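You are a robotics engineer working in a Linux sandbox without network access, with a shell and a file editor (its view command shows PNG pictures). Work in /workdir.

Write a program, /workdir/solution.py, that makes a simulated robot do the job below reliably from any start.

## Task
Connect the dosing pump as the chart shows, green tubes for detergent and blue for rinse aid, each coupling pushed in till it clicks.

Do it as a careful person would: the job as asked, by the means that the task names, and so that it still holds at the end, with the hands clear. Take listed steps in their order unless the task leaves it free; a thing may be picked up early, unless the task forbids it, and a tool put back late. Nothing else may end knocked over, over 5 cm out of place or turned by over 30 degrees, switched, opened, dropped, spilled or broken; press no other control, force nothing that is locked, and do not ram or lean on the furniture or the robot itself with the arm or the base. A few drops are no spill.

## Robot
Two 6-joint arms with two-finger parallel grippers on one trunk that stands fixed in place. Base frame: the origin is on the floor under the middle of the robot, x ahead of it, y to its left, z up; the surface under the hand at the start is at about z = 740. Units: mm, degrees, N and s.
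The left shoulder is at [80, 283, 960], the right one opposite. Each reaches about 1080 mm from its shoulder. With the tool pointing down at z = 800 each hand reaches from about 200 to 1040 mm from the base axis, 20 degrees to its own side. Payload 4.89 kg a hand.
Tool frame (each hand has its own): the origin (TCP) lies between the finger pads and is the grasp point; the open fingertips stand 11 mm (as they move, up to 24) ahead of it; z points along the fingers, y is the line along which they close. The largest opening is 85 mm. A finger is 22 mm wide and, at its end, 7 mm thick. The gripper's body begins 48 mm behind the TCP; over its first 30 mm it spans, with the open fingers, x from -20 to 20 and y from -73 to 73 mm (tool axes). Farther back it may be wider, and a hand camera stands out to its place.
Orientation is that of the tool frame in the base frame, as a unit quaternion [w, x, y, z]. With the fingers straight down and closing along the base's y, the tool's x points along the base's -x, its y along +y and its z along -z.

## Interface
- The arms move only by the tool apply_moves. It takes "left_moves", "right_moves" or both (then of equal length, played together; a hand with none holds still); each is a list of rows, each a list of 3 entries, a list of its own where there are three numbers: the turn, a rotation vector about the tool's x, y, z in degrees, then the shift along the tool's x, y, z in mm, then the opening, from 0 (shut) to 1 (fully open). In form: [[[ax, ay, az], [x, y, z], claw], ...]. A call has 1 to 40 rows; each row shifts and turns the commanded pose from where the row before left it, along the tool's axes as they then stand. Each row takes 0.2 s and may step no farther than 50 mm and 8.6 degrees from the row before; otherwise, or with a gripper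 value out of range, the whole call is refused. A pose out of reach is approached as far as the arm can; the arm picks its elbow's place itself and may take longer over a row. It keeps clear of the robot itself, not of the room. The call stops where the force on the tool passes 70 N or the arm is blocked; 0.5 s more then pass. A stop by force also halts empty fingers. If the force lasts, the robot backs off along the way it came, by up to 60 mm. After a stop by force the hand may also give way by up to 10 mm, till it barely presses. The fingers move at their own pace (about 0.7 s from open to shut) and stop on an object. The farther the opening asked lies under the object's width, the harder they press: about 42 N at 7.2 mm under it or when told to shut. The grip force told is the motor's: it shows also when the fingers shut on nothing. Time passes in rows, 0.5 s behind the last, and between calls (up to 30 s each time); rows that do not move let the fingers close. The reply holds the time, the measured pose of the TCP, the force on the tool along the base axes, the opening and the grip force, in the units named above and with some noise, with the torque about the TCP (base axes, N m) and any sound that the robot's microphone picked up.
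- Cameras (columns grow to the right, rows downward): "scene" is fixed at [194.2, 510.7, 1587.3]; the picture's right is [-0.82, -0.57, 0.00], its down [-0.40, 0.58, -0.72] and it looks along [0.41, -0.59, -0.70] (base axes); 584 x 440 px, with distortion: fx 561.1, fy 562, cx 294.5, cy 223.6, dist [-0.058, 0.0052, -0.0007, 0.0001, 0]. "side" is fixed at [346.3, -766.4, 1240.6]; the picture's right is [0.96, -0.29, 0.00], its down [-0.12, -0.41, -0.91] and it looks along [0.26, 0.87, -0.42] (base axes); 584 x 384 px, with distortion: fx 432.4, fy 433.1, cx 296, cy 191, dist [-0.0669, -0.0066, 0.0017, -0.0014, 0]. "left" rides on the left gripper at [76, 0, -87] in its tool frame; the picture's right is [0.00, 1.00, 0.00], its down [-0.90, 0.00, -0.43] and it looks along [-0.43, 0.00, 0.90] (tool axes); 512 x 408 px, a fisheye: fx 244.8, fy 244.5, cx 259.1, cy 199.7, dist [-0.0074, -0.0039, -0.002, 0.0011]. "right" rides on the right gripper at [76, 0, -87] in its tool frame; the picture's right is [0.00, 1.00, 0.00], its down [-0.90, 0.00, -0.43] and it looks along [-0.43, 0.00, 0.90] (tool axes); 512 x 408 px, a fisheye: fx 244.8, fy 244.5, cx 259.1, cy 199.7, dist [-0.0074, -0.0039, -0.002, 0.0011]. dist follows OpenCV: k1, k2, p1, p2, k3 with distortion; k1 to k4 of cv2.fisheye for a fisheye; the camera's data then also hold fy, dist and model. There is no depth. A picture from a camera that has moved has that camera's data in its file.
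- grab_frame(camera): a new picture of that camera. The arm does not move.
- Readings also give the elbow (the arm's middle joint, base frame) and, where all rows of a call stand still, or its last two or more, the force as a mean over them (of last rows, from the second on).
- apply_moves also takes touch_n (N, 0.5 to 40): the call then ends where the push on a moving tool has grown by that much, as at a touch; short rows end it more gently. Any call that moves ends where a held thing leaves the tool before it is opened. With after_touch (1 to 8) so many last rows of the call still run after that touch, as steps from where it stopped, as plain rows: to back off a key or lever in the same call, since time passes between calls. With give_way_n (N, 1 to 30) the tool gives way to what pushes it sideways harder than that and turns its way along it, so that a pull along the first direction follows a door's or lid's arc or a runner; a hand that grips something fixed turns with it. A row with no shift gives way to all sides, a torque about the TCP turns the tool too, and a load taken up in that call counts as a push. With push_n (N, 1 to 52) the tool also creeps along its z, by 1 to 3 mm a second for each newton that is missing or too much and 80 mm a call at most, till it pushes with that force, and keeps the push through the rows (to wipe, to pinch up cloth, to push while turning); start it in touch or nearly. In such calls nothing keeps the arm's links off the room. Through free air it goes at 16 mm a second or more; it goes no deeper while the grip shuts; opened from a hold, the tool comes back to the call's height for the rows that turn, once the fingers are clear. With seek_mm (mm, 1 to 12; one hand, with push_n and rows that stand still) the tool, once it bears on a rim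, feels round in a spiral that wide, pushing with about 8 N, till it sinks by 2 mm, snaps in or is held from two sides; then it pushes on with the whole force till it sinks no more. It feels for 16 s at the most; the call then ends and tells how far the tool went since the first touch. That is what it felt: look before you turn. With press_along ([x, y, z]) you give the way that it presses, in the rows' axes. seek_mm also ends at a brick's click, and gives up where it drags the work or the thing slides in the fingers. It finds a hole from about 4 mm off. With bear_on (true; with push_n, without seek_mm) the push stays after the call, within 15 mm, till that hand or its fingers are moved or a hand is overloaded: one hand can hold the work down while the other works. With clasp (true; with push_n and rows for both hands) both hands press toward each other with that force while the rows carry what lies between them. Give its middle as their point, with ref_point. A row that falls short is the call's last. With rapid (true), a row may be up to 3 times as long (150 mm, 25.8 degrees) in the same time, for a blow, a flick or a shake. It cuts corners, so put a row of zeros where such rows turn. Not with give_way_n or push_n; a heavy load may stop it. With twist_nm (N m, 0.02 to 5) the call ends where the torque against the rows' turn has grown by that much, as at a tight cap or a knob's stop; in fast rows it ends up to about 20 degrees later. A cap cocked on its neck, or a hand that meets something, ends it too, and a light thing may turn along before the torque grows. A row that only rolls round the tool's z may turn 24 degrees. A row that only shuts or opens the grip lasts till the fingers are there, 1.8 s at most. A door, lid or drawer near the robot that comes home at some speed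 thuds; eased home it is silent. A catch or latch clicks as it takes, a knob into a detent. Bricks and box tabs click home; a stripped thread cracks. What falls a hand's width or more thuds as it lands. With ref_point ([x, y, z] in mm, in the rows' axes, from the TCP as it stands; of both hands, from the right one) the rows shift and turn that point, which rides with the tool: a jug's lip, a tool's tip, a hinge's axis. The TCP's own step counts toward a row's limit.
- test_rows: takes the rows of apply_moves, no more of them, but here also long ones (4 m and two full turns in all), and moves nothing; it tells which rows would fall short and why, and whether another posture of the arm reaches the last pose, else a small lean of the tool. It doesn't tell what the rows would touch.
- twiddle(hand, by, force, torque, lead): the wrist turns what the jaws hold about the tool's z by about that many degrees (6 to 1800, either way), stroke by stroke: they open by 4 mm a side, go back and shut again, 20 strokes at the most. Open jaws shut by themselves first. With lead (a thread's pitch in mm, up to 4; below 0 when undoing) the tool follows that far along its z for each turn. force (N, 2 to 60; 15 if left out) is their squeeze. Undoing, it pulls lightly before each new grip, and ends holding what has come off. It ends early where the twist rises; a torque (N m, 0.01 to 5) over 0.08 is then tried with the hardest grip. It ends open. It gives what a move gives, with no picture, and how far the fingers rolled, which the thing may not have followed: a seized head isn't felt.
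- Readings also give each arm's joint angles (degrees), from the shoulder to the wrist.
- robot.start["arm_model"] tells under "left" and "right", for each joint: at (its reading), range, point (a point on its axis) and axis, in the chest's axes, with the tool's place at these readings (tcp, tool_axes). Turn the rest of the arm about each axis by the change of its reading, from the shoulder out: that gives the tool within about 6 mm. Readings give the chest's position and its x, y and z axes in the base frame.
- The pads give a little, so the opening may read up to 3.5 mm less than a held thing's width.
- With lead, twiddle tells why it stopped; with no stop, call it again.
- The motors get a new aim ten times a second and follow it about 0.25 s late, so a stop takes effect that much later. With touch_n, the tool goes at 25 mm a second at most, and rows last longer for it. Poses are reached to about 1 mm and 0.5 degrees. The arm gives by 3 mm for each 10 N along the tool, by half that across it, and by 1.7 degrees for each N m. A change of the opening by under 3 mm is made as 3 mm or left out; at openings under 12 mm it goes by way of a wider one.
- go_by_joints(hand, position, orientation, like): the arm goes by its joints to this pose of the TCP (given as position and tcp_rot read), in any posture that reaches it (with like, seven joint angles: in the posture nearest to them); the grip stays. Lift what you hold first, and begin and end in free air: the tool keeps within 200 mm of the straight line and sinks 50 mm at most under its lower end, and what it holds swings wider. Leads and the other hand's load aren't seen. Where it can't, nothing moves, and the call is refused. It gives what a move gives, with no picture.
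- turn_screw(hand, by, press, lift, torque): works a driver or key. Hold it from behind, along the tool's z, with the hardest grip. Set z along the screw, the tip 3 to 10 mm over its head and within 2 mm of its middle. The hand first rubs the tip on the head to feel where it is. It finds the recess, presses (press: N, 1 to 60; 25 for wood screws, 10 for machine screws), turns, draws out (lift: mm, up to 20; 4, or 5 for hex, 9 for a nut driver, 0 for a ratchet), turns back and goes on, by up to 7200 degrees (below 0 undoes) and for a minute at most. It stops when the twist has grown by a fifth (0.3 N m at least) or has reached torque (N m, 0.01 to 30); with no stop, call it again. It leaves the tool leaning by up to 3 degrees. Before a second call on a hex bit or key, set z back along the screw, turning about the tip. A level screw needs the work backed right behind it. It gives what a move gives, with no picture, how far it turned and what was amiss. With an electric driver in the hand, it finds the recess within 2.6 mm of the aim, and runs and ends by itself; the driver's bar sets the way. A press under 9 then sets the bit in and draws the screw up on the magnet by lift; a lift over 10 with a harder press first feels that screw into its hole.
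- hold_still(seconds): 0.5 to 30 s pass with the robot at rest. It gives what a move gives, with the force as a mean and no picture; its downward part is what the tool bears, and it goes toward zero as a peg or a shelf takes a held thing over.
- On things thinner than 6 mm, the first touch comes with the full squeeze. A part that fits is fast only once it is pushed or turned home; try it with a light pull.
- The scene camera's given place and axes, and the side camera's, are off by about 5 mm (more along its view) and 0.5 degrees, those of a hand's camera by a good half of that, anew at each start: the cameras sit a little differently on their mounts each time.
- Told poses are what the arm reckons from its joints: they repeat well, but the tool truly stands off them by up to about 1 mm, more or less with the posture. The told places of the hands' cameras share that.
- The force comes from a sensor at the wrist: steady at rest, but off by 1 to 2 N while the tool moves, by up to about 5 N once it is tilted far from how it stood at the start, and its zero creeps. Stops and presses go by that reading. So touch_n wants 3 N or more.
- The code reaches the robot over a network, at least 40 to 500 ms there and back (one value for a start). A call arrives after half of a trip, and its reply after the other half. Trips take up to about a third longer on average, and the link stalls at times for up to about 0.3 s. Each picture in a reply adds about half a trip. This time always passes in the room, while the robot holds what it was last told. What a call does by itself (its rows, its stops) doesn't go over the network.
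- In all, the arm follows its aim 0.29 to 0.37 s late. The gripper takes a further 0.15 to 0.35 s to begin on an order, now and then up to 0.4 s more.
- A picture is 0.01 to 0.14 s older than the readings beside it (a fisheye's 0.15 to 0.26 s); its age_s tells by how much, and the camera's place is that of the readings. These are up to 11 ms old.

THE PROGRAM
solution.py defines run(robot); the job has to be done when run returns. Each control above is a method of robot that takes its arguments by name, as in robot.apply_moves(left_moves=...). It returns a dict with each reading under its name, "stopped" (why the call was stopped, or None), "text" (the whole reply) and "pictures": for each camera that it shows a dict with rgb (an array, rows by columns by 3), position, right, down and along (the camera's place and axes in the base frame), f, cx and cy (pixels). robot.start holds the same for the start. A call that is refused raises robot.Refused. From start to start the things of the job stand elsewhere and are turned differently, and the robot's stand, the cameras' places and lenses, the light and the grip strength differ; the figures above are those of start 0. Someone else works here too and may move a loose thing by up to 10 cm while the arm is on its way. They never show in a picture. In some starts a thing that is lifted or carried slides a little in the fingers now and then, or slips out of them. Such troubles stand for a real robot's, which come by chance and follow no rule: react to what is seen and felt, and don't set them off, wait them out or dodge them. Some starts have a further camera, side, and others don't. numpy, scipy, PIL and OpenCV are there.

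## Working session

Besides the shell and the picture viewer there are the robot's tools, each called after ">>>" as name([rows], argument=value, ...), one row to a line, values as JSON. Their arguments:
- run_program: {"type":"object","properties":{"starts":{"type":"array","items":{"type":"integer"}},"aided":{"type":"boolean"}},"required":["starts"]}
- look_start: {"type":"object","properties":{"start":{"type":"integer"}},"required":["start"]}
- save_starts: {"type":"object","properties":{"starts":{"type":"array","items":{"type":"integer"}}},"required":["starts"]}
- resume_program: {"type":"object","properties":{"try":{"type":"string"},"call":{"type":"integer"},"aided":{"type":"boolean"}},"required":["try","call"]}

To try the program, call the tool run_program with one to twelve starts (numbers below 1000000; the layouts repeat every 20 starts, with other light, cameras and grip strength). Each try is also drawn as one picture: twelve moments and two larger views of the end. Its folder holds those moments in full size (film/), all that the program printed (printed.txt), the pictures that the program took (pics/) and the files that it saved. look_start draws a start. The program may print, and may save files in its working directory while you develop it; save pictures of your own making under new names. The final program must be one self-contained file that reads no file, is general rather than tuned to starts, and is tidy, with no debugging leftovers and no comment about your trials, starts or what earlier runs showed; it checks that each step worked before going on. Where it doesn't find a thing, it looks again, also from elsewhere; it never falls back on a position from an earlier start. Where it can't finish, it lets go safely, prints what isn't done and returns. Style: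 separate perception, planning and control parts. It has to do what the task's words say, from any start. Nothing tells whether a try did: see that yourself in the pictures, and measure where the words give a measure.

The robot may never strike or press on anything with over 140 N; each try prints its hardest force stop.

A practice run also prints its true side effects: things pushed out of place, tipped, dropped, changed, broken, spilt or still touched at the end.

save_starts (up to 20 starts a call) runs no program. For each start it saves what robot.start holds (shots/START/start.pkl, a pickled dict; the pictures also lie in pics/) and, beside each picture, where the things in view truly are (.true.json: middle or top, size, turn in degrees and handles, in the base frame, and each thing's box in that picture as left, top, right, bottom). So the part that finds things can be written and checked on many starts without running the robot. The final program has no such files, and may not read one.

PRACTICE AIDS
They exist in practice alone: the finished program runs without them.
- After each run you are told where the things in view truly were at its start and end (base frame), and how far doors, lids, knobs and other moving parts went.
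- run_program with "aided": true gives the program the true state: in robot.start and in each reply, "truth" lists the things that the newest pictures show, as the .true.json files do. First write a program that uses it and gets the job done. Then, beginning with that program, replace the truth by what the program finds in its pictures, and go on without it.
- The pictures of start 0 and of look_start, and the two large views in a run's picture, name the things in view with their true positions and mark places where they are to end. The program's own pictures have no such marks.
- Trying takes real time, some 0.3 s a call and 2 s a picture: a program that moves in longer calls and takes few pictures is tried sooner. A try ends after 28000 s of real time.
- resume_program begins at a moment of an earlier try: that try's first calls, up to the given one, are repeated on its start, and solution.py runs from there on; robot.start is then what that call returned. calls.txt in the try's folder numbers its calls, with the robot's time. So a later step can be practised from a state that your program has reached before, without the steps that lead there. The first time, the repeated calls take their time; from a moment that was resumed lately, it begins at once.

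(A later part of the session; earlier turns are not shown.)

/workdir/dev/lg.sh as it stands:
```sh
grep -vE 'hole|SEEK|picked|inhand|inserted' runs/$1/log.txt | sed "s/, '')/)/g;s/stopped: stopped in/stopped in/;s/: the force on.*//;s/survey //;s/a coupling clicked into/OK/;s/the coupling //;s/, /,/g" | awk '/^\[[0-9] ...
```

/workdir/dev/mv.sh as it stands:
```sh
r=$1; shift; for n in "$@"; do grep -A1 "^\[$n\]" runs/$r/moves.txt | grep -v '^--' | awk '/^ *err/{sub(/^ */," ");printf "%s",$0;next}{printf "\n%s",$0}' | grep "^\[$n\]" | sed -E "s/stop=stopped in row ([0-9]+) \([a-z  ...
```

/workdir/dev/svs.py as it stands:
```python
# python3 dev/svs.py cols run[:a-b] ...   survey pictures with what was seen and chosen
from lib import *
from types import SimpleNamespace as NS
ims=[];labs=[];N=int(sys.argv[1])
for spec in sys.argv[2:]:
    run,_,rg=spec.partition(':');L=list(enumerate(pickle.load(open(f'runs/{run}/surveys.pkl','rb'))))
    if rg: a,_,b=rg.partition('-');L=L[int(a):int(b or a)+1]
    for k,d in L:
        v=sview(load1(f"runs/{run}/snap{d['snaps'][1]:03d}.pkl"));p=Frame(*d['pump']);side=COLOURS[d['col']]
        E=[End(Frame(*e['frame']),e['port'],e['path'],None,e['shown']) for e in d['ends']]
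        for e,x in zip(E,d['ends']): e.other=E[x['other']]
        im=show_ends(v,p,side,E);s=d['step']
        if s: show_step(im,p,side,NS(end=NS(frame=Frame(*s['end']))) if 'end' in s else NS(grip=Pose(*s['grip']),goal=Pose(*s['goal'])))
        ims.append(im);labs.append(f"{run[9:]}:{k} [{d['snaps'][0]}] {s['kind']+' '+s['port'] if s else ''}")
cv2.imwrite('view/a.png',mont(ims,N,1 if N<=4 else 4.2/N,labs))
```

>>> run_program(starts=[32,33,34,35,36,37,38,39,43,45,46,49], aided=true)

```text
start 32: the program ran to its end; ended at 798 s after 364 calls; force stops 0; side effects: none; picture: runs/014_start32/film.png
truly, at the start (base frame, mm): green dosing tube middle [374.0, 324.0, 744.0]; green coupling middle [398.0, 197.0, 748.0], turned 46.0 degrees; green coupling middle [446.0, 216.0, 748.0], turned 5.0 degrees; green dosing tube middle [574.0, 256.0, 744.0]; green coupling middle [522.0, 137.0, 748.0], turned -179.0 degrees; green coupling middle [573.0, 126.0, 748.0], turned -141.0 degrees; blue dosing tube middle [448.0, -343.0, 745.0]; blue coupling middle [435.0, -215.0, 748.0], turned 83.0 degrees; blue coupling middle [486.0, -219.0, 748.0], turned -29.0 degrees; blue dosing tube middle [443.0, -204.0, 744.0]; blue coupling middle [465.0, -77.0, 748.0], turned 180.0 degrees; blue coupling middle [513.0, -96.0, 748.0], turned 175.0 degrees; rinse aid box middle [646.0, -281.0, 825.0], turned -95.0 degrees; detergent box middle [681.0, 369.0, 825.0], turned -77.0 degrees; steel baffle middle [615.0, -534.0, 749.0], turned -90.0 degrees; tube chart middle [875.0, 125.0, 873.0], turned -88.0 degrees
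truly, at the end (base frame, mm): green dosing tube middle [511.0, 226.0, 762.0]; green coupling middle [630.0, 115.0, 780.0], turned 9.0 degrees; green coupling middle [618.0, 354.0, 780.0], turned 140.0 degrees; green dosing tube middle [509.0, 146.0, 762.0]; green coupling middle [630.0, 62.0, 780.0], turned 54.0 degrees; green coupling middle [630.0, 230.0, 780.0], turned -51.0 degrees; blue dosing tube middle [506.0, -113.0, 762.0]; blue coupling middle [630.0, -54.0, 780.0], turned 106.0 degrees; blue coupling middle [630.0, -170.0, 780.0], turned 149.0 degrees; blue dosing tube middle [504.0, -129.0, 761.0]; blue coupling middle [630.0, -2.0, 780.0], turned 123.0 degrees; blue coupling middle [587.0, -277.0, 780.0], turned -158.0 degrees; rinse aid box middle [651.0, -283.0, 825.0], turned -95.0 degrees; detergent box middle [681.0, 369.0, 825.0], turned -77.0 degrees; steel baffle middle [615.0, -534.0, 749.0], turned -90.0 degrees; steel baffle middle [615.0, -596.0, 749.0], turned -90.0 degrees
All four tubes are connected.

start 33: the program ran to its end; ended at 856 s after 369 calls; force stops 0; side effects: none; picture: runs/014_start33/film.png
truly, at the start (base frame, mm): green dosing tube middle [632.0, 108.0, 744.0]; green coupling middle [640.0, -5.0, 748.0], turned -174.0 degrees; green coupling middle [692.0, -11.0, 748.0], turned -39.0 degrees; green dosing tube middle [690.0, 271.0, 744.0]; green coupling middle [650.0, 158.0, 748.0], turned 173.0 degrees; green coupling middle [697.0, 138.0, 748.0], turned -59.0 degrees; blue dosing tube middle [564.0, -339.0, 744.0]; blue coupling middle [515.0, -220.0, 748.0], turned -148.0 degrees; blue coupling middle [557.0, -212.0, 748.0], turned 106.0 degrees; blue dosing tube middle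 [595.0, -243.0, 745.0]; blue coupling middle [572.0, -117.0, 748.0], turned -176.0 degrees; blue coupling middle [609.0, -116.0, 748.0], turned -79.0 degrees; detergent box middle [773.0, 301.0, 825.0], turned -93.0 degrees; rinse aid box middle [752.0, -340.0, 825.0], turned -103.0 degrees
truly, at the end (base frame, mm): green dosing tube middle [613.0, 168.0, 762.0]; green coupling middle [730.0, 64.0, 780.0], turned -73.0 degrees; green coupling middle [712.0, 304.0, 780.0], turned -19.0 degrees; green dosing tube middle [612.0, 87.0, 762.0]; green coupling middle [730.0, 12.0, 780.0], turned -38.0 degrees; green coupling middle [730.0, 180.0, 780.0], turned -85.0 degrees; blue dosing tube middle [606.0, -163.0, 762.0]; blue coupling middle [730.0, -104.0, 780.0], turned -163.0 degrees; blue coupling middle [730.0, -220.0, 780.0], turned -176.0 degrees; blue dosing tube middle [607.0, -177.0, 761.0]; blue coupling middle [730.0, -52.0, 780.0], turned -126.0 degrees; blue coupling middle [693.0, -327.0, 780.0], turned 131.0 degrees; rinse aid box middle [757.0, -340.0, 825.0], turned -102.0 degrees; detergent box middle [777.0, 300.0, 825.0], turned -94.0 degrees; steel baffle middle [715.0, -584.0, 749.0], turned -90.0 degrees; steel baffle middle [715.0, -646.0, 749.0], turned -90.0 degrees
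All four tubes are connected.

start 34: the program ran to its end; ended at 1204 s after 503 calls; force stops 0; side effects: none; picture: runs/014_start34/film.png
truly, at the start (base frame, mm): green dosing tube middle [515.0, 150.0, 744.0]; green coupling middle [530.0, 21.0, 748.0], turned -146.0 degrees; green coupling middle [579.0, 38.0, 748.0], turned -126.0 degrees; green dosing tube middle [678.0, 182.0, 771.0]; green coupling middle [585.0, 110.0, 749.0], turned -98.0 degrees; green coupling middle [605.0, 104.0, 748.0], turned -121.0 degrees; blue dosing tube middle [485.0, -202.0, 744.0]; blue coupling middle [449.0, -77.0, 748.0], turned -156.0 degrees; blue coupling middle [501.0, -73.0, 748.0], turned -142.0 degrees; blue dosing tube middle [576.0, -339.0, 744.0]; blue coupling middle [537.0, -216.0, 748.0], turned -155.0 degrees; blue coupling middle [589.0, -210.0, 748.0], turned -140.0 degrees; rinse aid box middle [678.0, -339.0, 825.0], turned -71.0 degrees; detergent box middle [692.0, 291.0, 825.0], turned -90.0 degrees; steel baffle middle [615.0, -584.0, 749.0], turned -90.0 degrees
truly, at the end (base frame, mm): green dosing tube middle [516.0, 178.0, 761.0]; green coupling middle [630.0, 64.0, 780.0], turned -23.0 degrees; green coupling middle [632.0, 291.0, 780.0], turned 8.0 degrees; green dosing tube middle [517.0, 127.0, 782.0]; green coupling middle [630.0, 12.0, 780.0], turned -74.0 degrees; green coupling middle [630.0, 180.0, 779.0], turned -70.0 degrees; blue dosing tube middle [527.0, -209.0, 761.0]; blue coupling middle [629.0, -53.0, 780.0], turned -173.0 degrees; blue coupling middle [615.0, -354.0, 780.0], turned 139.0 degrees; blue dosing tube middle [506.0, -163.0, 761.0]; blue coupling middle [630.0, -104.0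, 780.0], turned 131.0 degrees; blue coupling middle [630.0, -220.0, 780.0], turned -161.0 degrees; rinse aid box middle [678.0, -337.0, 825.0], turned -74.0 degrees; detergent box middle [696.0, 292.0, 825.0], turned -90.0 degrees; steel baffle middle [615.0, -584.0, 749.0], turned -90.0 degrees; steel baffle middle [615.0, -646.0, 749.0], turned -90.0 degrees
All four tubes are connected.

start 35: the program ran to its end; ended at 764 s after 351 calls; force stops 0; side effects: none; picture: runs/014_start35/film.png
truly, at the start (base frame, mm): green dosing tube middle [594.0, 316.0, 744.0]; green coupling middle [607.0, 190.0, 748.0], turned -127.0 degrees; green coupling middle [646.0, 196.0, 748.0], turned -119.0 degrees; green dosing tube middle [591.0, 221.0, 746.0]; green coupling middle [560.0, 94.0, 748.0], turned -178.0 degrees; green coupling middle [630.0, 94.0, 748.0], turned -173.0 degrees; blue dosing tube middle [624.0, -172.0, 745.0]; blue coupling middle [600.0, -69.0, 748.0], turned 103.0 degrees; blue coupling middle [644.0, -41.0, 748.0], turned -168.0 degrees; blue dosing tube middle [663.0, -263.0, 744.0]; blue coupling middle [619.0, -150.0, 748.0], turned -55.0 degrees; blue coupling middle [667.0, -130.0, 748.0], turned -29.0 degrees; detergent box middle [734.0, 284.0, 825.0], turned -89.0 degrees; rinse aid box middle [748.0, -356.0, 825.0], turned -100.0 degrees; steel baffle middle [715.0, -584.0, 749.0], turned -90.0 degrees; steel baffle middle [715.0, -646.0, 749.0], turned -90.0 degrees
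truly, at the end (base frame, mm): green dosing tube middle [609.0, 94.0, 762.0]; green coupling middle [730.0, 12.0, 780.0], turned 41.0 degrees; green coupling middle [730.0, 180.0, 780.0], turned -123.0 degrees; green dosing tube middle [593.0, 160.0, 762.0]; green coupling middle [730.0, 65.0, 780.0], turned 1.0 degrees; green coupling middle [684.0, 286.0, 780.0], turned 48.0 degrees; blue dosing tube middle [619.0, -170.0, 760.0]; blue coupling middle [730.0, -52.0, 780.0], turned -161.0 degrees; blue coupling middle [686.0, -345.0, 780.0], turned -153.0 degrees; blue dosing tube middle [609.0, -143.0, 761.0]; blue coupling middle [730.0, -104.0, 780.0], turned 160.0 degrees; blue coupling middle [730.0, -220.0, 780.0], turned -141.0 degrees; rinse aid box middle [750.0, -356.0, 825.0], turned -99.0 degrees; detergent box middle [748.0, 293.0, 825.0], turned -84.0 degrees; steel baffle middle [715.0, -584.0, 749.0], turned -90.0 degrees; steel baffle middle [715.0, -646.0, 749.0], turned -90.0 degrees
All four tubes are connected.

start 36: the program ran to its end; ended at 816 s after 349 calls; force stops 0; side effects: none; picture: runs/014_start36/film.png
truly, at the start (base frame, mm): green dosing tube middle [446.0, 145.0, 744.0]; green coupling middle [426.0, 17.0, 748.0], turned -164.0 degrees; green coupling middle [478.0, 19.0, 748.0], turned -12.0 degrees; green dosing tube middle [510.0, 67.0, 744.0]; green coupling middle [512.0, -67.0, 748.0], turned -134.0 degrees; green coupling middle [559.0, -46.0, 748.0], turned -70.0 degrees; blue dosing tube middle [455.0, -287.0, 744.0]; blue coupling middle [402.0, -169.0, 748.0], turned -148.0 degrees; blue coupling middle [453.0, -158.0, 748.0], turned -130.0 degrees; blue dosing tube middle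 [568.0, -387.0, 744.0]; blue coupling middle [520.0, -270.0, 748.0], turned -129.0 degrees; blue coupling middle [570.0, -255.0, 748.0], turned -115.0 degrees; detergent box middle [678.0, 256.0, 825.0], turned -104.0 degrees; rinse aid box middle [669.0, -394.0, 825.0], turned -96.0 degrees; steel baffle middle [615.0, -634.0, 749.0], turned -90.0 degrees
truly, at the end (base frame, mm): green dosing tube middle [509.0, 45.0, 762.0]; green coupling middle [630.0, -38.0, 780.0], turned 1.0 degrees; green coupling middle [630.0, 130.0, 780.0], turned 58.0 degrees; green dosing tube middle [518.0, 154.0, 761.0]; green coupling middle [630.0, 15.0, 780.0], turned -62.0 degrees; green coupling middle [617.0, 271.0, 780.0], turned -68.0 degrees; blue dosing tube middle [527.0, -245.0, 761.0]; blue coupling middle [630.0, -102.0, 780.0], turned -154.0 degrees; blue coupling middle [628.0, -391.0, 780.0], turned 32.0 degrees; blue dosing tube middle [507.0, -203.0, 761.0]; blue coupling middle [630.0, -154.0, 780.0], turned 159.0 degrees; blue coupling middle [630.0, -270.0, 780.0], turned 178.0 degrees; detergent box middle [680.0, 254.0, 825.0], turned -105.0 degrees; rinse aid box middle [693.0, -394.0, 825.0], turned -92.0 degrees; steel baffle middle [615.0, -634.0, 749.0], turned -90.0 degrees; steel baffle middle [615.0, -696.0, 749.0], turned -90.0 degrees
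All four tubes are connected.

start 37: the program ran to its end; ended at 1105 s after 477 calls; force stops 0; side effects: none; picture: runs/014_start37/film.png
truly, at the start (base frame, mm): green dosing tube middle [611.0, 343.0, 744.0]; green coupling middle [550.0, 227.0, 748.0], turned -180.0 degrees; green coupling middle [601.0, 214.0, 748.0], turned -160.0 degrees; green dosing tube middle [679.0, 422.0, 764.0]; green coupling middle [684.0, 294.0, 750.0], turned -176.0 degrees; green coupling middle [755.0, 318.0, 748.0], turned -149.0 degrees; blue dosing tube middle [700.0, -53.0, 747.0]; blue coupling middle [655.0, 52.0, 748.0], turned 22.0 degrees; blue coupling middle [699.0, 80.0, 748.0], turned -120.0 degrees; blue dosing tube middle [703.0, -243.0, 744.0]; blue coupling middle [684.0, -116.0, 748.0], turned -104.0 degrees; blue coupling middle [736.0, -117.0, 748.0], turned -44.0 degrees; detergent box middle [786.0, 413.0, 825.0], turned -83.0 degrees; rinse aid box middle [801.0, -267.0, 825.0], turned -106.0 degrees
truly, at the end (base frame, mm): green dosing tube middle [642.0, 269.0, 761.0]; green coupling middle [780.0, 165.0, 780.0], turned -39.0 degrees; green coupling middle [726.0, 405.0, 780.0], turned 3.0 degrees; green dosing tube middle [659.0, 195.0, 763.0]; green coupling middle [780.0, 112.0, 780.0], turned 74.0 degrees; green coupling middle [780.0, 280.0, 780.0], turned 80.0 degrees; blue dosing tube middle [664.0, -82.0, 761.0]; blue coupling middle [780.0, 48.0, 780.0], turned 94.0 degrees; blue coupling middle [741.0, -249.0, 780.0], turned 162.0 degrees; blue dosing tube middle [656.0, -58.0, 761.0]; blue coupling middle [780.0, -4.0, 780.0], turned 176.0 degrees; blue coupling middle [780.0, -120.0, 780.0],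 turned -172.0 degrees; detergent box middle [790.0, 412.0, 825.0], turned -84.0 degrees; rinse aid box middle [803.0, -267.0, 825.0], turned -106.0 degrees; steel baffle middle [765.0, -484.0, 749.0], turned -90.0 degrees; steel baffle middle [765.0, -546.0, 749.0], turned -90.0 degrees
All four tubes are connected.

start 38: the program ran to its end; ended at 857 s after 363 calls; force stops 0; side effects: none; picture: runs/014_start38/film.png
truly, at the start (base frame, mm): green dosing tube middle [445.0, 101.0, 744.0]; green coupling middle [463.0, -28.0, 748.0], turned -147.0 degrees; green coupling middle [512.0, -10.0, 748.0], turned -109.0 degrees; green dosing tube middle [493.0, 224.0, 744.0]; green coupling middle [501.0, 95.0, 748.0], turned -152.0 degrees; green coupling middle [551.0, 108.0, 748.0], turned -114.0 degrees; blue dosing tube middle [405.0, -358.0, 746.0]; blue coupling middle [422.0, -229.0, 748.0], turned 55.0 degrees; blue coupling middle [472.0, -247.0, 748.0], turned -26.0 degrees; blue dosing tube middle [404.0, -266.0, 744.0]; blue coupling middle [439.0, -141.0, 748.0], turned 175.0 degrees; blue coupling middle [486.0, -165.0, 748.0], turned -165.0 degrees; detergent box middle [661.0, 257.0, 825.0], turned -61.0 degrees; rinse aid box middle [646.0, -416.0, 825.0], turned -94.0 degrees
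truly, at the end (base frame, mm): green dosing tube middle [509.0, 45.0, 763.0]; green coupling middle [630.0, -38.0, 780.0], turned 79.0 degrees; green coupling middle [630.0, 130.0, 780.0], turned -26.0 degrees; green dosing tube middle [505.0, 101.0, 762.0]; green coupling middle [630.0, 14.0, 780.0], turned 69.0 degrees; green coupling middle [609.0, 228.0, 780.0], turned 35.0 degrees; blue dosing tube middle [514.0, -210.0, 771.0]; blue coupling middle [630.0, -270.0, 780.0], turned 135.0 degrees; blue coupling middle [630.0, -154.0, 780.0], turned -90.0 degrees; blue dosing tube middle [512.0, -249.0, 761.0]; blue coupling middle [630.0, -102.0, 780.0], turned -151.0 degrees; blue coupling middle [584.0, -411.0, 780.0], turned 173.0 degrees; rinse aid box middle [649.0, -416.0, 825.0], turned -94.0 degrees; detergent box middle [666.0, 259.0, 825.0], turned -62.0 degrees; steel baffle middle [615.0, -634.0, 749.0], turned -90.0 degrees; steel baffle middle [615.0, -696.0, 749.0], turned -90.0 degrees
All four tubes are connected.

start 39: the program ran to its end; ended at 1029 s after 420 calls; force stops 0; side effects: none; picture: runs/014_start39/film.png
truly, at the start (base frame, mm): green dosing tube middle [650.0, 54.0, 744.0]; green coupling middle [696.0, -67.0, 748.0], turned -135.0 degrees; green coupling middle [740.0, -40.0, 748.0], turned -97.0 degrees; green dosing tube middle [737.0, 222.0, 744.0]; green coupling middle [695.0, 99.0, 748.0], turned -174.0 degrees; green coupling middle [747.0, 93.0, 748.0], turned -136.0 degrees; blue dosing tube middle [540.0, -240.0, 744.0]; blue coupling middle [574.0, -115.0, 748.0], turned 165.0 degrees; blue coupling middle [620.0, -139.0, 748.0], turned -172.0 degrees; blue dosing tube middle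 [723.0, -352.0, 744.0]; blue coupling middle [686.0, -251.0, 748.0], turned 15.0 degrees; blue coupling middle [728.0, -220.0, 748.0], turned -124.0 degrees; detergent box middle [836.0, 288.0, 825.0], turned -84.0 degrees; rinse aid box middle [798.0, -408.0, 825.0], turned -97.0 degrees
truly, at the end (base frame, mm): green dosing tube middle [668.0, 143.0, 761.0]; green coupling middle [780.0, 15.0, 780.0], turned 43.0 degrees; green coupling middle [772.0, 281.0, 780.0], turned -2.0 degrees; green dosing tube middle [659.0, 44.0, 762.0]; green coupling middle [780.0, -38.0, 780.0], turned -21.0 degrees; green coupling middle [780.0, 130.0, 780.0], turned 137.0 degrees; blue dosing tube middle [652.0, -230.0, 762.0]; blue coupling middle [780.0, -102.0, 780.0], turned -51.0 degrees; blue coupling middle [731.0, -386.0, 780.0], turned 98.0 degrees; blue dosing tube middle [660.0, -201.0, 760.0]; blue coupling middle [780.0, -154.0, 780.0], turned 94.0 degrees; blue coupling middle [780.0, -270.0, 780.0], turned 146.0 degrees; rinse aid box middle [794.0, -402.0, 825.0], turned -103.0 degrees; detergent box middle [837.0, 288.0, 825.0], turned -84.0 degrees; steel baffle middle [765.0, -634.0, 749.0], turned -90.0 degrees; steel baffle middle [765.0, -696.0, 749.0], turned -90.0 degrees
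All four tubes are connected.

start 43: the program ran to its end; ended at 798 s after 352 calls; force stops 0; side effects: none; picture: runs/014_start43/film.png
truly, at the start (base frame, mm): green dosing tube middle [511.0, 71.0, 744.0]; green coupling middle [449.0, -38.0, 748.0], turned -174.0 degrees; green coupling middle [496.0, -61.0, 748.0], turned -49.0 degrees; green dosing tube middle [598.0, 121.0, 744.0]; green coupling middle [529.0, 11.0, 748.0], turned 169.0 degrees; green coupling middle [577.0, -7.0, 748.0], turned -139.0 degrees; blue dosing tube middle [482.0, -419.0, 744.0]; blue coupling middle [474.0, -289.0, 748.0], turned -169.0 degrees; blue coupling middle [526.0, -297.0, 748.0], turned -155.0 degrees; blue dosing tube middle [634.0, -227.0, 744.0]; blue coupling middle [554.0, -132.0, 748.0], turned -107.0 degrees; blue coupling middle [595.0, -101.0, 748.0], turned -98.0 degrees; detergent box middle [691.0, 285.0, 825.0], turned -82.0 degrees; rinse aid box middle [730.0, -412.0, 825.0], turned -97.0 degrees
truly, at the end (base frame, mm): green dosing tube middle [560.0, 37.0, 762.0]; green coupling middle [680.0, -38.0, 780.0], turned 57.0 degrees; green coupling middle [680.0, 130.0, 780.0], turned 8.0 degrees; green dosing tube middle [547.0, 131.0, 761.0]; green coupling middle [680.0, 14.0, 780.0], turned -112.0 degrees; green coupling middle [629.0, 276.0, 780.0], turned 45.0 degrees; blue dosing tube middle [556.0, -212.0, 761.0]; blue coupling middle [680.0, -154.0, 780.0], turned -158.0 degrees; blue coupling middle [680.0, -270.0, 780.0], turned -144.0 degrees; blue dosing tube middle [577.0, -247.0, 761.0]; blue coupling middle [680.0, -102.0, 780.0], turned -170.0 degrees; blue coupling middle [671.0, -405.0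, 780.0], turned -163.0 degrees; detergent box middle [693.0, 285.0, 825.0], turned -82.0 degrees; rinse aid box middle [735.0, -411.0, 825.0], turned -95.0 degrees; steel baffle middle [665.0, -634.0, 749.0], turned -90.0 degrees; steel baffle middle [665.0, -696.0, 749.0], turned -90.0 degrees
All four tubes are connected.

start 45: the program ran to its end; ended at 842 s after 368 calls; force stops 0; side effects: none; picture: runs/014_start45/film.png
truly, at the start (base frame, mm): green dosing tube middle [600.0, 303.0, 744.0]; green coupling middle [555.0, 181.0, 748.0], turned -176.0 degrees; green coupling middle [606.0, 173.0, 748.0], turned -138.0 degrees; green dosing tube middle [717.0, 255.0, 744.0]; green coupling middle [661.0, 146.0, 748.0], turned 174.0 degrees; green coupling middle [707.0, 122.0, 748.0], turned -93.0 degrees; blue dosing tube middle [519.0, -105.0, 744.0]; blue coupling middle [571.0, 14.0, 748.0], turned 141.0 degrees; blue coupling middle [614.0, -16.0, 748.0], turned 151.0 degrees; blue dosing tube middle [628.0, -267.0, 744.0]; blue coupling middle [646.0, -139.0, 748.0], turned 180.0 degrees; blue coupling middle [695.0, -156.0, 748.0], turned -166.0 degrees; rinse aid box middle [813.0, -328.0, 825.0], turned -104.0 degrees; detergent box middle [811.0, 367.0, 825.0], turned -90.0 degrees; steel baffle middle [765.0, -534.0, 749.0], turned -90.0 degrees; steel baffle middle [765.0, -596.0, 749.0], turned -90.0 degrees
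truly, at the end (base frame, mm): green dosing tube middle [651.0, 235.0, 762.0]; green coupling middle [779.0, 115.0, 780.0], turned 27.0 degrees; green coupling middle [745.0, 364.0, 780.0], turned 88.0 degrees; green dosing tube middle [660.0, 134.0, 763.0]; green coupling middle [780.0, 62.0, 780.0], turned -7.0 degrees; green coupling middle [780.0, 230.0, 780.0], turned 170.0 degrees; blue dosing tube middle [656.0, -113.0, 761.0]; blue coupling middle [780.0, -54.0, 780.0], turned 164.0 degrees; blue coupling middle [780.0, -170.0, 780.0], turned -168.0 degrees; blue dosing tube middle [671.0, -148.0, 761.0]; blue coupling middle [780.0, -2.0, 780.0], turned -161.0 degrees; blue coupling middle [755.0, -314.0, 780.0], turned 163.0 degrees; detergent box middle [811.0, 366.0, 825.0], turned -89.0 degrees; rinse aid box middle [818.0, -329.0, 825.0], turned -103.0 degrees; steel baffle middle [765.0, -534.0, 749.0], turned -90.0 degrees; steel baffle middle [765.0, -596.0, 749.0], turned -90.0 degrees
All four tubes are connected.

start 46: the program ran to its end; ended at 846 s after 354 calls; force stops 0; side effects: none; picture: runs/014_start46/film.png
truly, at the start (base frame, mm): green dosing tube middle [636.0, 102.0, 744.0]; green coupling middle [619.0, 4.0, 748.0], turned 153.0 degrees; green coupling middle [662.0, -24.0, 748.0], turned -59.0 degrees; green dosing tube middle [627.0, 261.0, 744.0]; green coupling middle [655.0, 135.0, 748.0], turned -155.0 degrees; green coupling middle [703.0, 156.0, 748.0], turned -91.0 degrees; blue dosing tube middle [498.0, -303.0, 744.0]; blue coupling middle [475.0, -176.0, 748.0], turned -162.0 degrees; blue coupling middle [527.0, -177.0, 748.0], turned -148.0 degrees; blue dosing tube middle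 [584.0, -225.0, 744.0]; blue coupling middle [521.0, -111.0, 748.0], turned -143.0 degrees; blue coupling middle [571.0, -96.0, 748.0], turned -129.0 degrees; detergent box middle [791.0, 271.0, 825.0], turned -88.0 degrees; rinse aid box middle [757.0, -415.0, 825.0], turned -104.0 degrees
truly, at the end (base frame, mm): green dosing tube middle [624.0, 127.0, 763.0]; green coupling middle [730.0, 15.0, 780.0], turned -90.0 degrees; green coupling middle [728.0, 269.0, 780.0], turned -169.0 degrees; green dosing tube middle [609.0, 44.0, 760.0]; green coupling middle [730.0, -38.0, 780.0], turned 63.0 degrees; green coupling middle [730.0, 130.0, 780.0], turned 34.0 degrees; blue dosing tube middle [606.0, -212.0, 761.0]; blue coupling middle [730.0, -154.0, 780.0], turned 152.0 degrees; blue coupling middle [730.0, -270.0, 780.0], turned 138.0 degrees; blue dosing tube middle [613.0, -239.0, 761.0]; blue coupling middle [730.0, -102.0, 780.0], turned 164.0 degrees; blue coupling middle [696.0, -399.0, 780.0], turned 108.0 degrees; rinse aid box middle [758.0, -415.0, 825.0], turned -104.0 degrees; detergent box middle [793.0, 271.0, 825.0], turned -89.0 degrees; steel baffle middle [715.0, -634.0, 749.0], turned -90.0 degrees; steel baffle middle [715.0, -696.0, 749.0], turned -90.0 degrees
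All four tubes are connected.

start 49: the program ran to its end; ended at 983 s after 409 calls; force stops 0; side effects: none; picture: runs/014_start49/film.png
truly, at the start (base frame, mm): green dosing tube middle [326.0, 54.0, 744.0]; green coupling middle [334.0, -76.0, 748.0], turned -162.0 degrees; green coupling middle [384.0, -63.0, 748.0], turned -42.0 degrees; green dosing tube middle [503.0, 248.0, 744.0]; green coupling middle [454.0, 128.0, 748.0], turned -177.0 degrees; green coupling middle [505.0, 118.0, 748.0], turned -139.0 degrees; blue dosing tube middle [430.0, -324.0, 744.0]; blue coupling middle [344.0, -227.0, 748.0], turned -130.0 degrees; blue coupling middle [389.0, -201.0, 748.0], turned -110.0 degrees; blue dosing tube middle [545.0, -345.0, 753.0]; blue coupling middle [485.0, -244.0, 748.0], turned 19.0 degrees; blue coupling middle [528.0, -214.0, 749.0], turned -56.0 degrees; detergent box middle [630.0, 239.0, 825.0], turned -96.0 degrees; rinse aid box middle [639.0, -389.0, 825.0], turned -94.0 degrees; tube chart middle [824.0, -71.0, 873.0], turned -89.0 degrees; steel baffle middle [565.0, -634.0, 749.0], turned -90.0 degrees
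truly, at the end (base frame, mm): green dosing tube middle [465.0, 132.0, 762.0]; green coupling middle [580.0, 15.0, 780.0], turned 59.0 degrees; green coupling middle [575.0, 245.0, 780.0], turned 95.0 degrees; green dosing tube middle [459.0, 46.0, 762.0]; green coupling middle [580.0, -38.0, 780.0], turned 52.0 degrees; green coupling middle [580.0, 130.0, 780.0], turned -59.0 degrees; blue dosing tube middle [474.0, -239.0, 761.0]; blue coupling middle [580.0, -103.0, 780.0], turned -74.0 degrees; blue coupling middle [577.0, -380.0, 780.0], turned 72.0 degrees; blue dosing tube middle [459.0, -192.0, 763.0]; blue coupling middle [580.0, -154.0, 780.0], turned -111.0 degrees; blue coupling middle [580.0, -270.0, 780.0], turned -103.0 degrees; rinse aid box middle [642.0, -387.0, 825.0], turned -95.0 degrees; detergent box middle [639.0, 237.0, 825.0], turned -98.0 degrees; steel baffle middle [565.0, -634.0, 749.0], turned -90.0 degrees; steel baffle middle [565.0, -696.0, 749.0], turned -90.0 degrees
All four tubes are connected.
```

```bash
cd /workdir; cat > dev/sum.sh <<'EOF'
for d in runs/$1_start*; do f=$d/log.txt; echo ${d##*start} plug $(grep -c 'STEP Plug' $f) shift $(grep -c 'STEP Shift' $f) unplug $(grep -c 'STEP Unplug' $f) seek $(grep -c SEEK $f) rocks $(grep -o 'rocks [0-9]*' $f | cut -c7- | tr -d '\n') holeNone $(grep -c 'hole None' $f); grep -E '(green|blue): ' $f | grep -v 'clicked into' | sed 's/: the force on.*//;s/stopped: stopped/stopped/' | cut -c1-90 | sed 's/^/      /'; done
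EOF
sh dev/sum.sh 014; grep -h -B1 -A6 'bear_on' runs/014_start36/moves.txt | head -0; for s in 35 36; do grep -E 'HOLD' runs/014_start$s/log.txt; done
```

```text
32 plug 8 shift 2 unplug 0 seek 1 rocks 11111111 holeNone 1
      [59] green: the left arm was stopped in row 5 (left hand)
33 plug 8 shift 2 unplug 0 seek 4 rocks 11114131 holeNone 2
34 plug 9 shift 8 unplug 0 seek 1 rocks 11111111 holeNone 1
      [23] blue: the right arm was stopped in row 4 (right hand)
      [67] green: the left arm finds no clear way
      [67] green: the left arm finds no clear way
      [67] green: there is no room to look
      [67] green: there is no room to look
35 plug 8 shift 1 unplug 0 seek 1 rocks 11111113 holeNone 2
36 plug 8 shift 1 unplug 0 seek 1 rocks 51111111 holeNone 0
37 plug 9 shift 7 unplug 0 seek 1 rocks 11111111 holeNone 1
      [12] blue: the right arm finds no clear way
38 plug 8 shift 2 unplug 0 seek 1 rocks 11111111 holeNone 2
39 plug 9 shift 3 unplug 0 seek 3 rocks 113011113 holeNone 1
      [23] blue: the right arm was stopped in row 5 (right hand)
      [38] blue: the coupling did not click
43 plug 8 shift 1 unplug 0 seek 3 rocks 13111111 holeNone 0
45 plug 8 shift 2 unplug 0 seek 2 rocks 11111131 holeNone 0
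      [56] green: the left arm was stopped in row 5 (left hand)
46 plug 8 shift 1 unplug 0 seek 1 rocks 11144111 holeNone 1
49 plug 8 shift 4 unplug 0 seek 1 rocks 51114113 holeNone 1
      [23] blue: the right arm was stopped in row 5 (right hand)
[14]   HOLD ([76.0, 42.0, 174.0], np.int64(-90), np.int64(60), 74, 3) 0.2
[51]   HOLD ([80.0, -43.0, 174.0], np.int64(90), np.int64(60), 89, 3) 0.1
[14]   HOLD ([78.0, 39.0, 179.0], np.int64(-90), np.int64(45), 84, 3) 0.1
[47]   HOLD ([80.0, -43.0, 174.0], np.int64(75), np.int64(60), 89, 3) 0.2
```

```bash
cd /workdir && sh dev/mv.sh 014_start36 14 | head -16 | cut -c1-150; echo; sh dev/mv.sh 014_start35 51 | head -11| cut -c1-150; echo; sh dev/lg.sh 014_start34 | sed -n '8,16p'; sh dev/mv.sh 014_start34 66 67 | head -20 | cut -c1-170
```

```text
[14] t=121.4 left n=1 {} p=[ 450.7 334.2 1100.5] h=-0.2 tilt=-0.1 F=[-0.8 -0.6 0.4] w=0.0 
[14] t=125.8 left n=18 {} p=[ 697.8 -358.5 957. ] h=-89.9 tilt=44.4 F=[ 0.3 -1.5 -0.8] w=0.0 err [ 2.4 1.3 -2. ]
[14] t=127.9 left n=1 {touch_n: 4} p=[ 696.4 -359. 934.8] h=-89.8 tilt=45.2 F=[ 0.1 -1.3 0.7] w=0.0 STOP 1 the force on the tool changed by a[] err [1
[14] t=129.8 left n=5 {push_n: 22.0, bear_on: True} p=[ 696.2 -358.6 934.6] h=-90.0 tilt=46.0 F=[-3. 2. 22.] w=0.0 
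[14] t=131.5 right n=1 {touch_n: 6.0} p=[ 569.5 -384.6 798.3] h=-6.2 tilt=28.1 F=[-1. -0.7 0. ] w=15.5 err [0.3 0.4 0.1]
[14] t=135.1 right n=12 {touch_n: 10.0} p=[ 583.7 -386.3 797.1] h=-5.6 tilt=27.7 F=[-2.3 0.3 -1.1] w=15.5 STOP 12 the force on the tool changed by a[]
[14] t=137.4 right n=7 {push_n: 25} p=[ 588.8 -387.4 797. ] h=-6.1 tilt=28.2 F=[-20.1 -0.7 -0.6] w=15.5 
[14] t=139.4 right n=6 {push_n: 25} p=[ 591.2 -387.7 797. ] h=-6.1 tilt=28.3 F=[-20.7 -0.7 0.9] w=15.5 
[14] t=142.2 right n=10 {push_n: 27} p=[ 595.1 -388.2 796. ] h=-5.8 tilt=30.8 F=[-24.7 -1.6 2.6] w=15.5 
[14] t=145.9 right n=14 {push_n: 27} p=[ 604.5 -389.2 799.3] h=-5.8 tilt=24.9 F=[-18.9 -0.9 0. ] w=15.5 
[14] t=150.7 right n=20 {push_n: 27} p=[ 612.8 -389.5 795.7] h=-5.8 tilt=34.7 F=[-23.4 -1.6 2.1] w=15.5 [heard: snap]
[14] t=151.8 right n=1 {} p=[ 612.5 -389.5 795.2] h=-5.9 tilt=35.6 F=[-2.8 -0.8 0.5] w=15.5 
[14] t=156.3 left n=18 {} p=[ 451.5 330.8 1098.7] h=-0.5 tilt=-1.0 F=[-0.7 0. 0.1] w=0.0 err [ 0.8 -3.4 -1.8]
[14] t=158.2 right n=1 {} p=[ 612.4 -389.7 795.3] h=-5.7 tilt=35.5 F=[-0.5 -0.5 0.3] w=30.2 
[14] t=161.0 right n=2 {touch_n: 12.0} p=[ 586.4 -387.1 831.2] h=-6.2 tilt=36.1 F=[-0.1 -0.8 -0.1] w=30.2 err [-0. 0. -0.8]
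[14] t=162.7 right n=4 {} p=[ 586. -387.3 955.8] h=-6.2 tilt=36.2 F=[-0.3 -0.7 -0.1] w=30.2 err [-0.4 -0.2 0.8]

[51] t=501.1 right n=1 {} p=[ 550. -433.2 1100.6] h=-0.1 tilt=0.0 F=[-0.3 0. 0.5] w=0.0 
[51] t=505.4 right n=18 {} p=[754.2 240.1 951.9] h=90.0 tilt=59.8 F=[ 0.4 3.7 -2. ] w=0.0 err [-1.6 0.7 -2.1]
[51] t=507.3 right n=1 {touch_n: 4} p=[755.2 239.3 931.5] h=90.0 tilt=60.0 F=[ 0.1 3.6 -0.7] w=0.0 STOP 1 the force on the tool changed by a[] err [-0
[51] t=509.0 right n=5 {push_n: 22.0, bear_on: True} p=[755. 238.9 931. ] h=90.0 tilt=61.2 F=[ 0.7 5.5 22.5] w=0.0 
[51] t=510.6 left n=1 {touch_n: 6.0} p=[631.2 283.8 798.9] h=0.2 tilt=27.8 F=[-0.3 0.1 -0.2] w=15.5 err [0.1 0.1 0.1]
[51] t=513.8 left n=12 {touch_n: 10.0} p=[647.1 284. 799.2] h=0.2 tilt=27.8 F=[-7.1 2.6 0.1] w=15.5 err [-2. 0.3 0.4]
[51] t=515.9 left n=7 {push_n: 25} p=[654. 284.1 798.4] h=0.3 tilt=28.5 F=[-19.7 2.5 2.4] w=15.5 [heard: snap]
[51] t=516.8 left n=1 {} p=[653.6 284.3 797.9] h=-0.1 tilt=29.4 F=[-1.2 2. -0.5] w=15.5 
[51] t=521.1 right n=18 {} p=[ 552.1 -429.6 1102.9] h=0.0 tilt=-0.8 F=[-0.4 -0.2 0.4] w=0.0 err [2. 3.6 2.3]
[51] t=522.8 left n=1 {} p=[653.6 284.3 797.9] h=0.1 tilt=29.3 F=[0. 0.3 0. ] w=30.4 
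[51] t=525.4 left n=1 {touch_n: 12.0} p=[632. 283.6 837.3] h=0.1 tilt=29.3 F=[ 0.5 0.5 -0.1] w=30.4 err [ 0.4 -0.7 0.2]

[41] blue t 479.6 ['IN','box','OUT','injector']
[49] green t 526.9 [(-107,30,-30,-73),(-57,44,-31,-72),(-39,114,-30,-120),(-58,119,-32,-106)] | Plug box |   HOLD ([55.0,-43.0,174.0],np.int64(90),np.int64(60),67,3) 0.2 | OK box
[56] green t 637.8 ['box',(-160,109,-31,-73),(-58,119,-32,-107),(-39,114,-32,-121)] | Plug IN | OK IN
[62] green t 700.2 ['IN','box',(-57,120,-32,-105),(-39,114,-31,-121)] | Shift 
[65] green t 745.3 ['IN','box',(-133,173,-30,-132),(-77,87,-28,-117)] | Plug OUT | the left arm finds no clear way | the left arm finds no clear way | there is no room to look | there is no room to lo
[70] green t 800.1 ['IN','box',(-133,174,-31,-133),(-77,88,-28,-117)] | Shift 
[73] green t 849.2 ['IN','box',(-168,120,-18,-121),(-26,55,-30,-98)] | Shift 
[76] green t 895.7 ['IN','box',(15,251,-37,42,'lost'),(-112,61,-10,-98,'lost')] | Shift 
[79] green t 940.0 ['IN','box',(-189,38,-30,-84),(111,247,8,28,'lost')] | Plug OUT | OK OUT
[66] t=766.0 left n=4 {touch_n: 6.0} p=[522.4 170.2 802.2] h=-132.2 tilt=28.1 F=[ 3.2 -0.6 0.5] w=29.7 err [ 1.1 -0.2 -0.5]
[67] t=768.8 left n=1 {} p=[522.7 171.1 784.3] h=-132.2 tilt=32.7 F=[ 3.3 -0.9 0.6] w=29.7 err [0. 0.2 0.3]
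[67] t=770.4 left n=1 {touch_n: 4} p=[521.9 170.3 765.9] h=-132.3 tilt=33.4 F=[ 3.9 -1.5 1.2] w=29.7 err [-0.8 -0.6 -0.1]
[67] t=772.1 left n=1 {} p=[522.2 170.4 766.4] h=-132.1 tilt=33.3 F=[ 4. -2. 2.] w=15.7 
[67] t=773.4 left n=1 {touch_n: 6.0} p=[522.2 170.4 766.4] h=-132.1 tilt=33.3 F=[ 2.9 -1.7 3.6] w=15.7 err [0. 0. 0.4]
[67] t=775.0 left n=1 {} p=[522.2 170.7 765.8] h=-132.1 tilt=33.3 F=[ 2.6 -1.2 2.2] w=30.4 
[67] t=777.7 left n=1 {touch_n: 12.0} p=[536.8 188.1 801.7] h=-131.8 tilt=33.7 F=[-1.7 -3.4 -1.8] w=30.4 err [-2. -0.9 -1.7]
[67] t=778.8 left n=1 {} p=[536.9 188.2 801.8] h=-131.7 tilt=33.6 F=[-1.6 -3.3 -1.9] w=30.4 
[67] t=780.7 left n=1 {touch_n: 12.0} p=[541.4 194.6 813.8] h=-131.0 tilt=33.7 F=[ 0.2 -0.1 1.3] w=30.4 STOP 1 the force on the tool changed by a[] err [-12.1 -12.2 -25.5
[67] t=781.9 left n=1 {} p=[542.1 194.5 812.8] h=-130.8 tilt=33.3 F=[-3.1 -0.7 1.4] w=30.4 
[67] t=783.5 left n=1 {touch_n: 12.0} p=[542.6 197. 820.8] h=-130.4 tilt=34.5 F=[ 1.1 -0.3 0.4] w=30.4 STOP 1 the force on the tool changed by a[] err [-15.7 -16.2 -29.6]
[67] t=784.8 left n=1 {} p=[542.3 197. 820.4] h=-130.5 tilt=34.4 F=[ 1.3 -0.4 0.7] w=30.4 
[67] t=786.4 left n=2 {touch_n: 12.0} p=[543.6 199.7 826. ] h=-129.8 tilt=34.6 F=[0.7 0. 0.7] w=30.4 STOP 1 the force on the tool changed by a[] err [-15.2 -16.6 -31.5]
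[67] t=792.9 left n=27 {} p=[610.5 176.5 957.5] h=-0.3 tilt=-13.7 F=[3. 0.2 0.8] w=84.7 err [ 1.1 -2.5 0. ]
```

```bash
cd /workdir && grep -o 'survey green t [0-9.]* box \[[^]]*\] [-0-9]*' runs/014_start35/log.txt | cut -c14- | tr '\n' ';'; python3 dev/svs.py 5 014_start37:0-9 014_start39:0-4 014_start34:7-16
```

```text
t 435.5 box [-57. 304.] 1;t 535.6 box [-57. 304.] 0;t 592.9 box [-56. 304.] 0;t 677.2 box [-56. 304.] 0;t 742.1 box [-43. 308.] 5;
```

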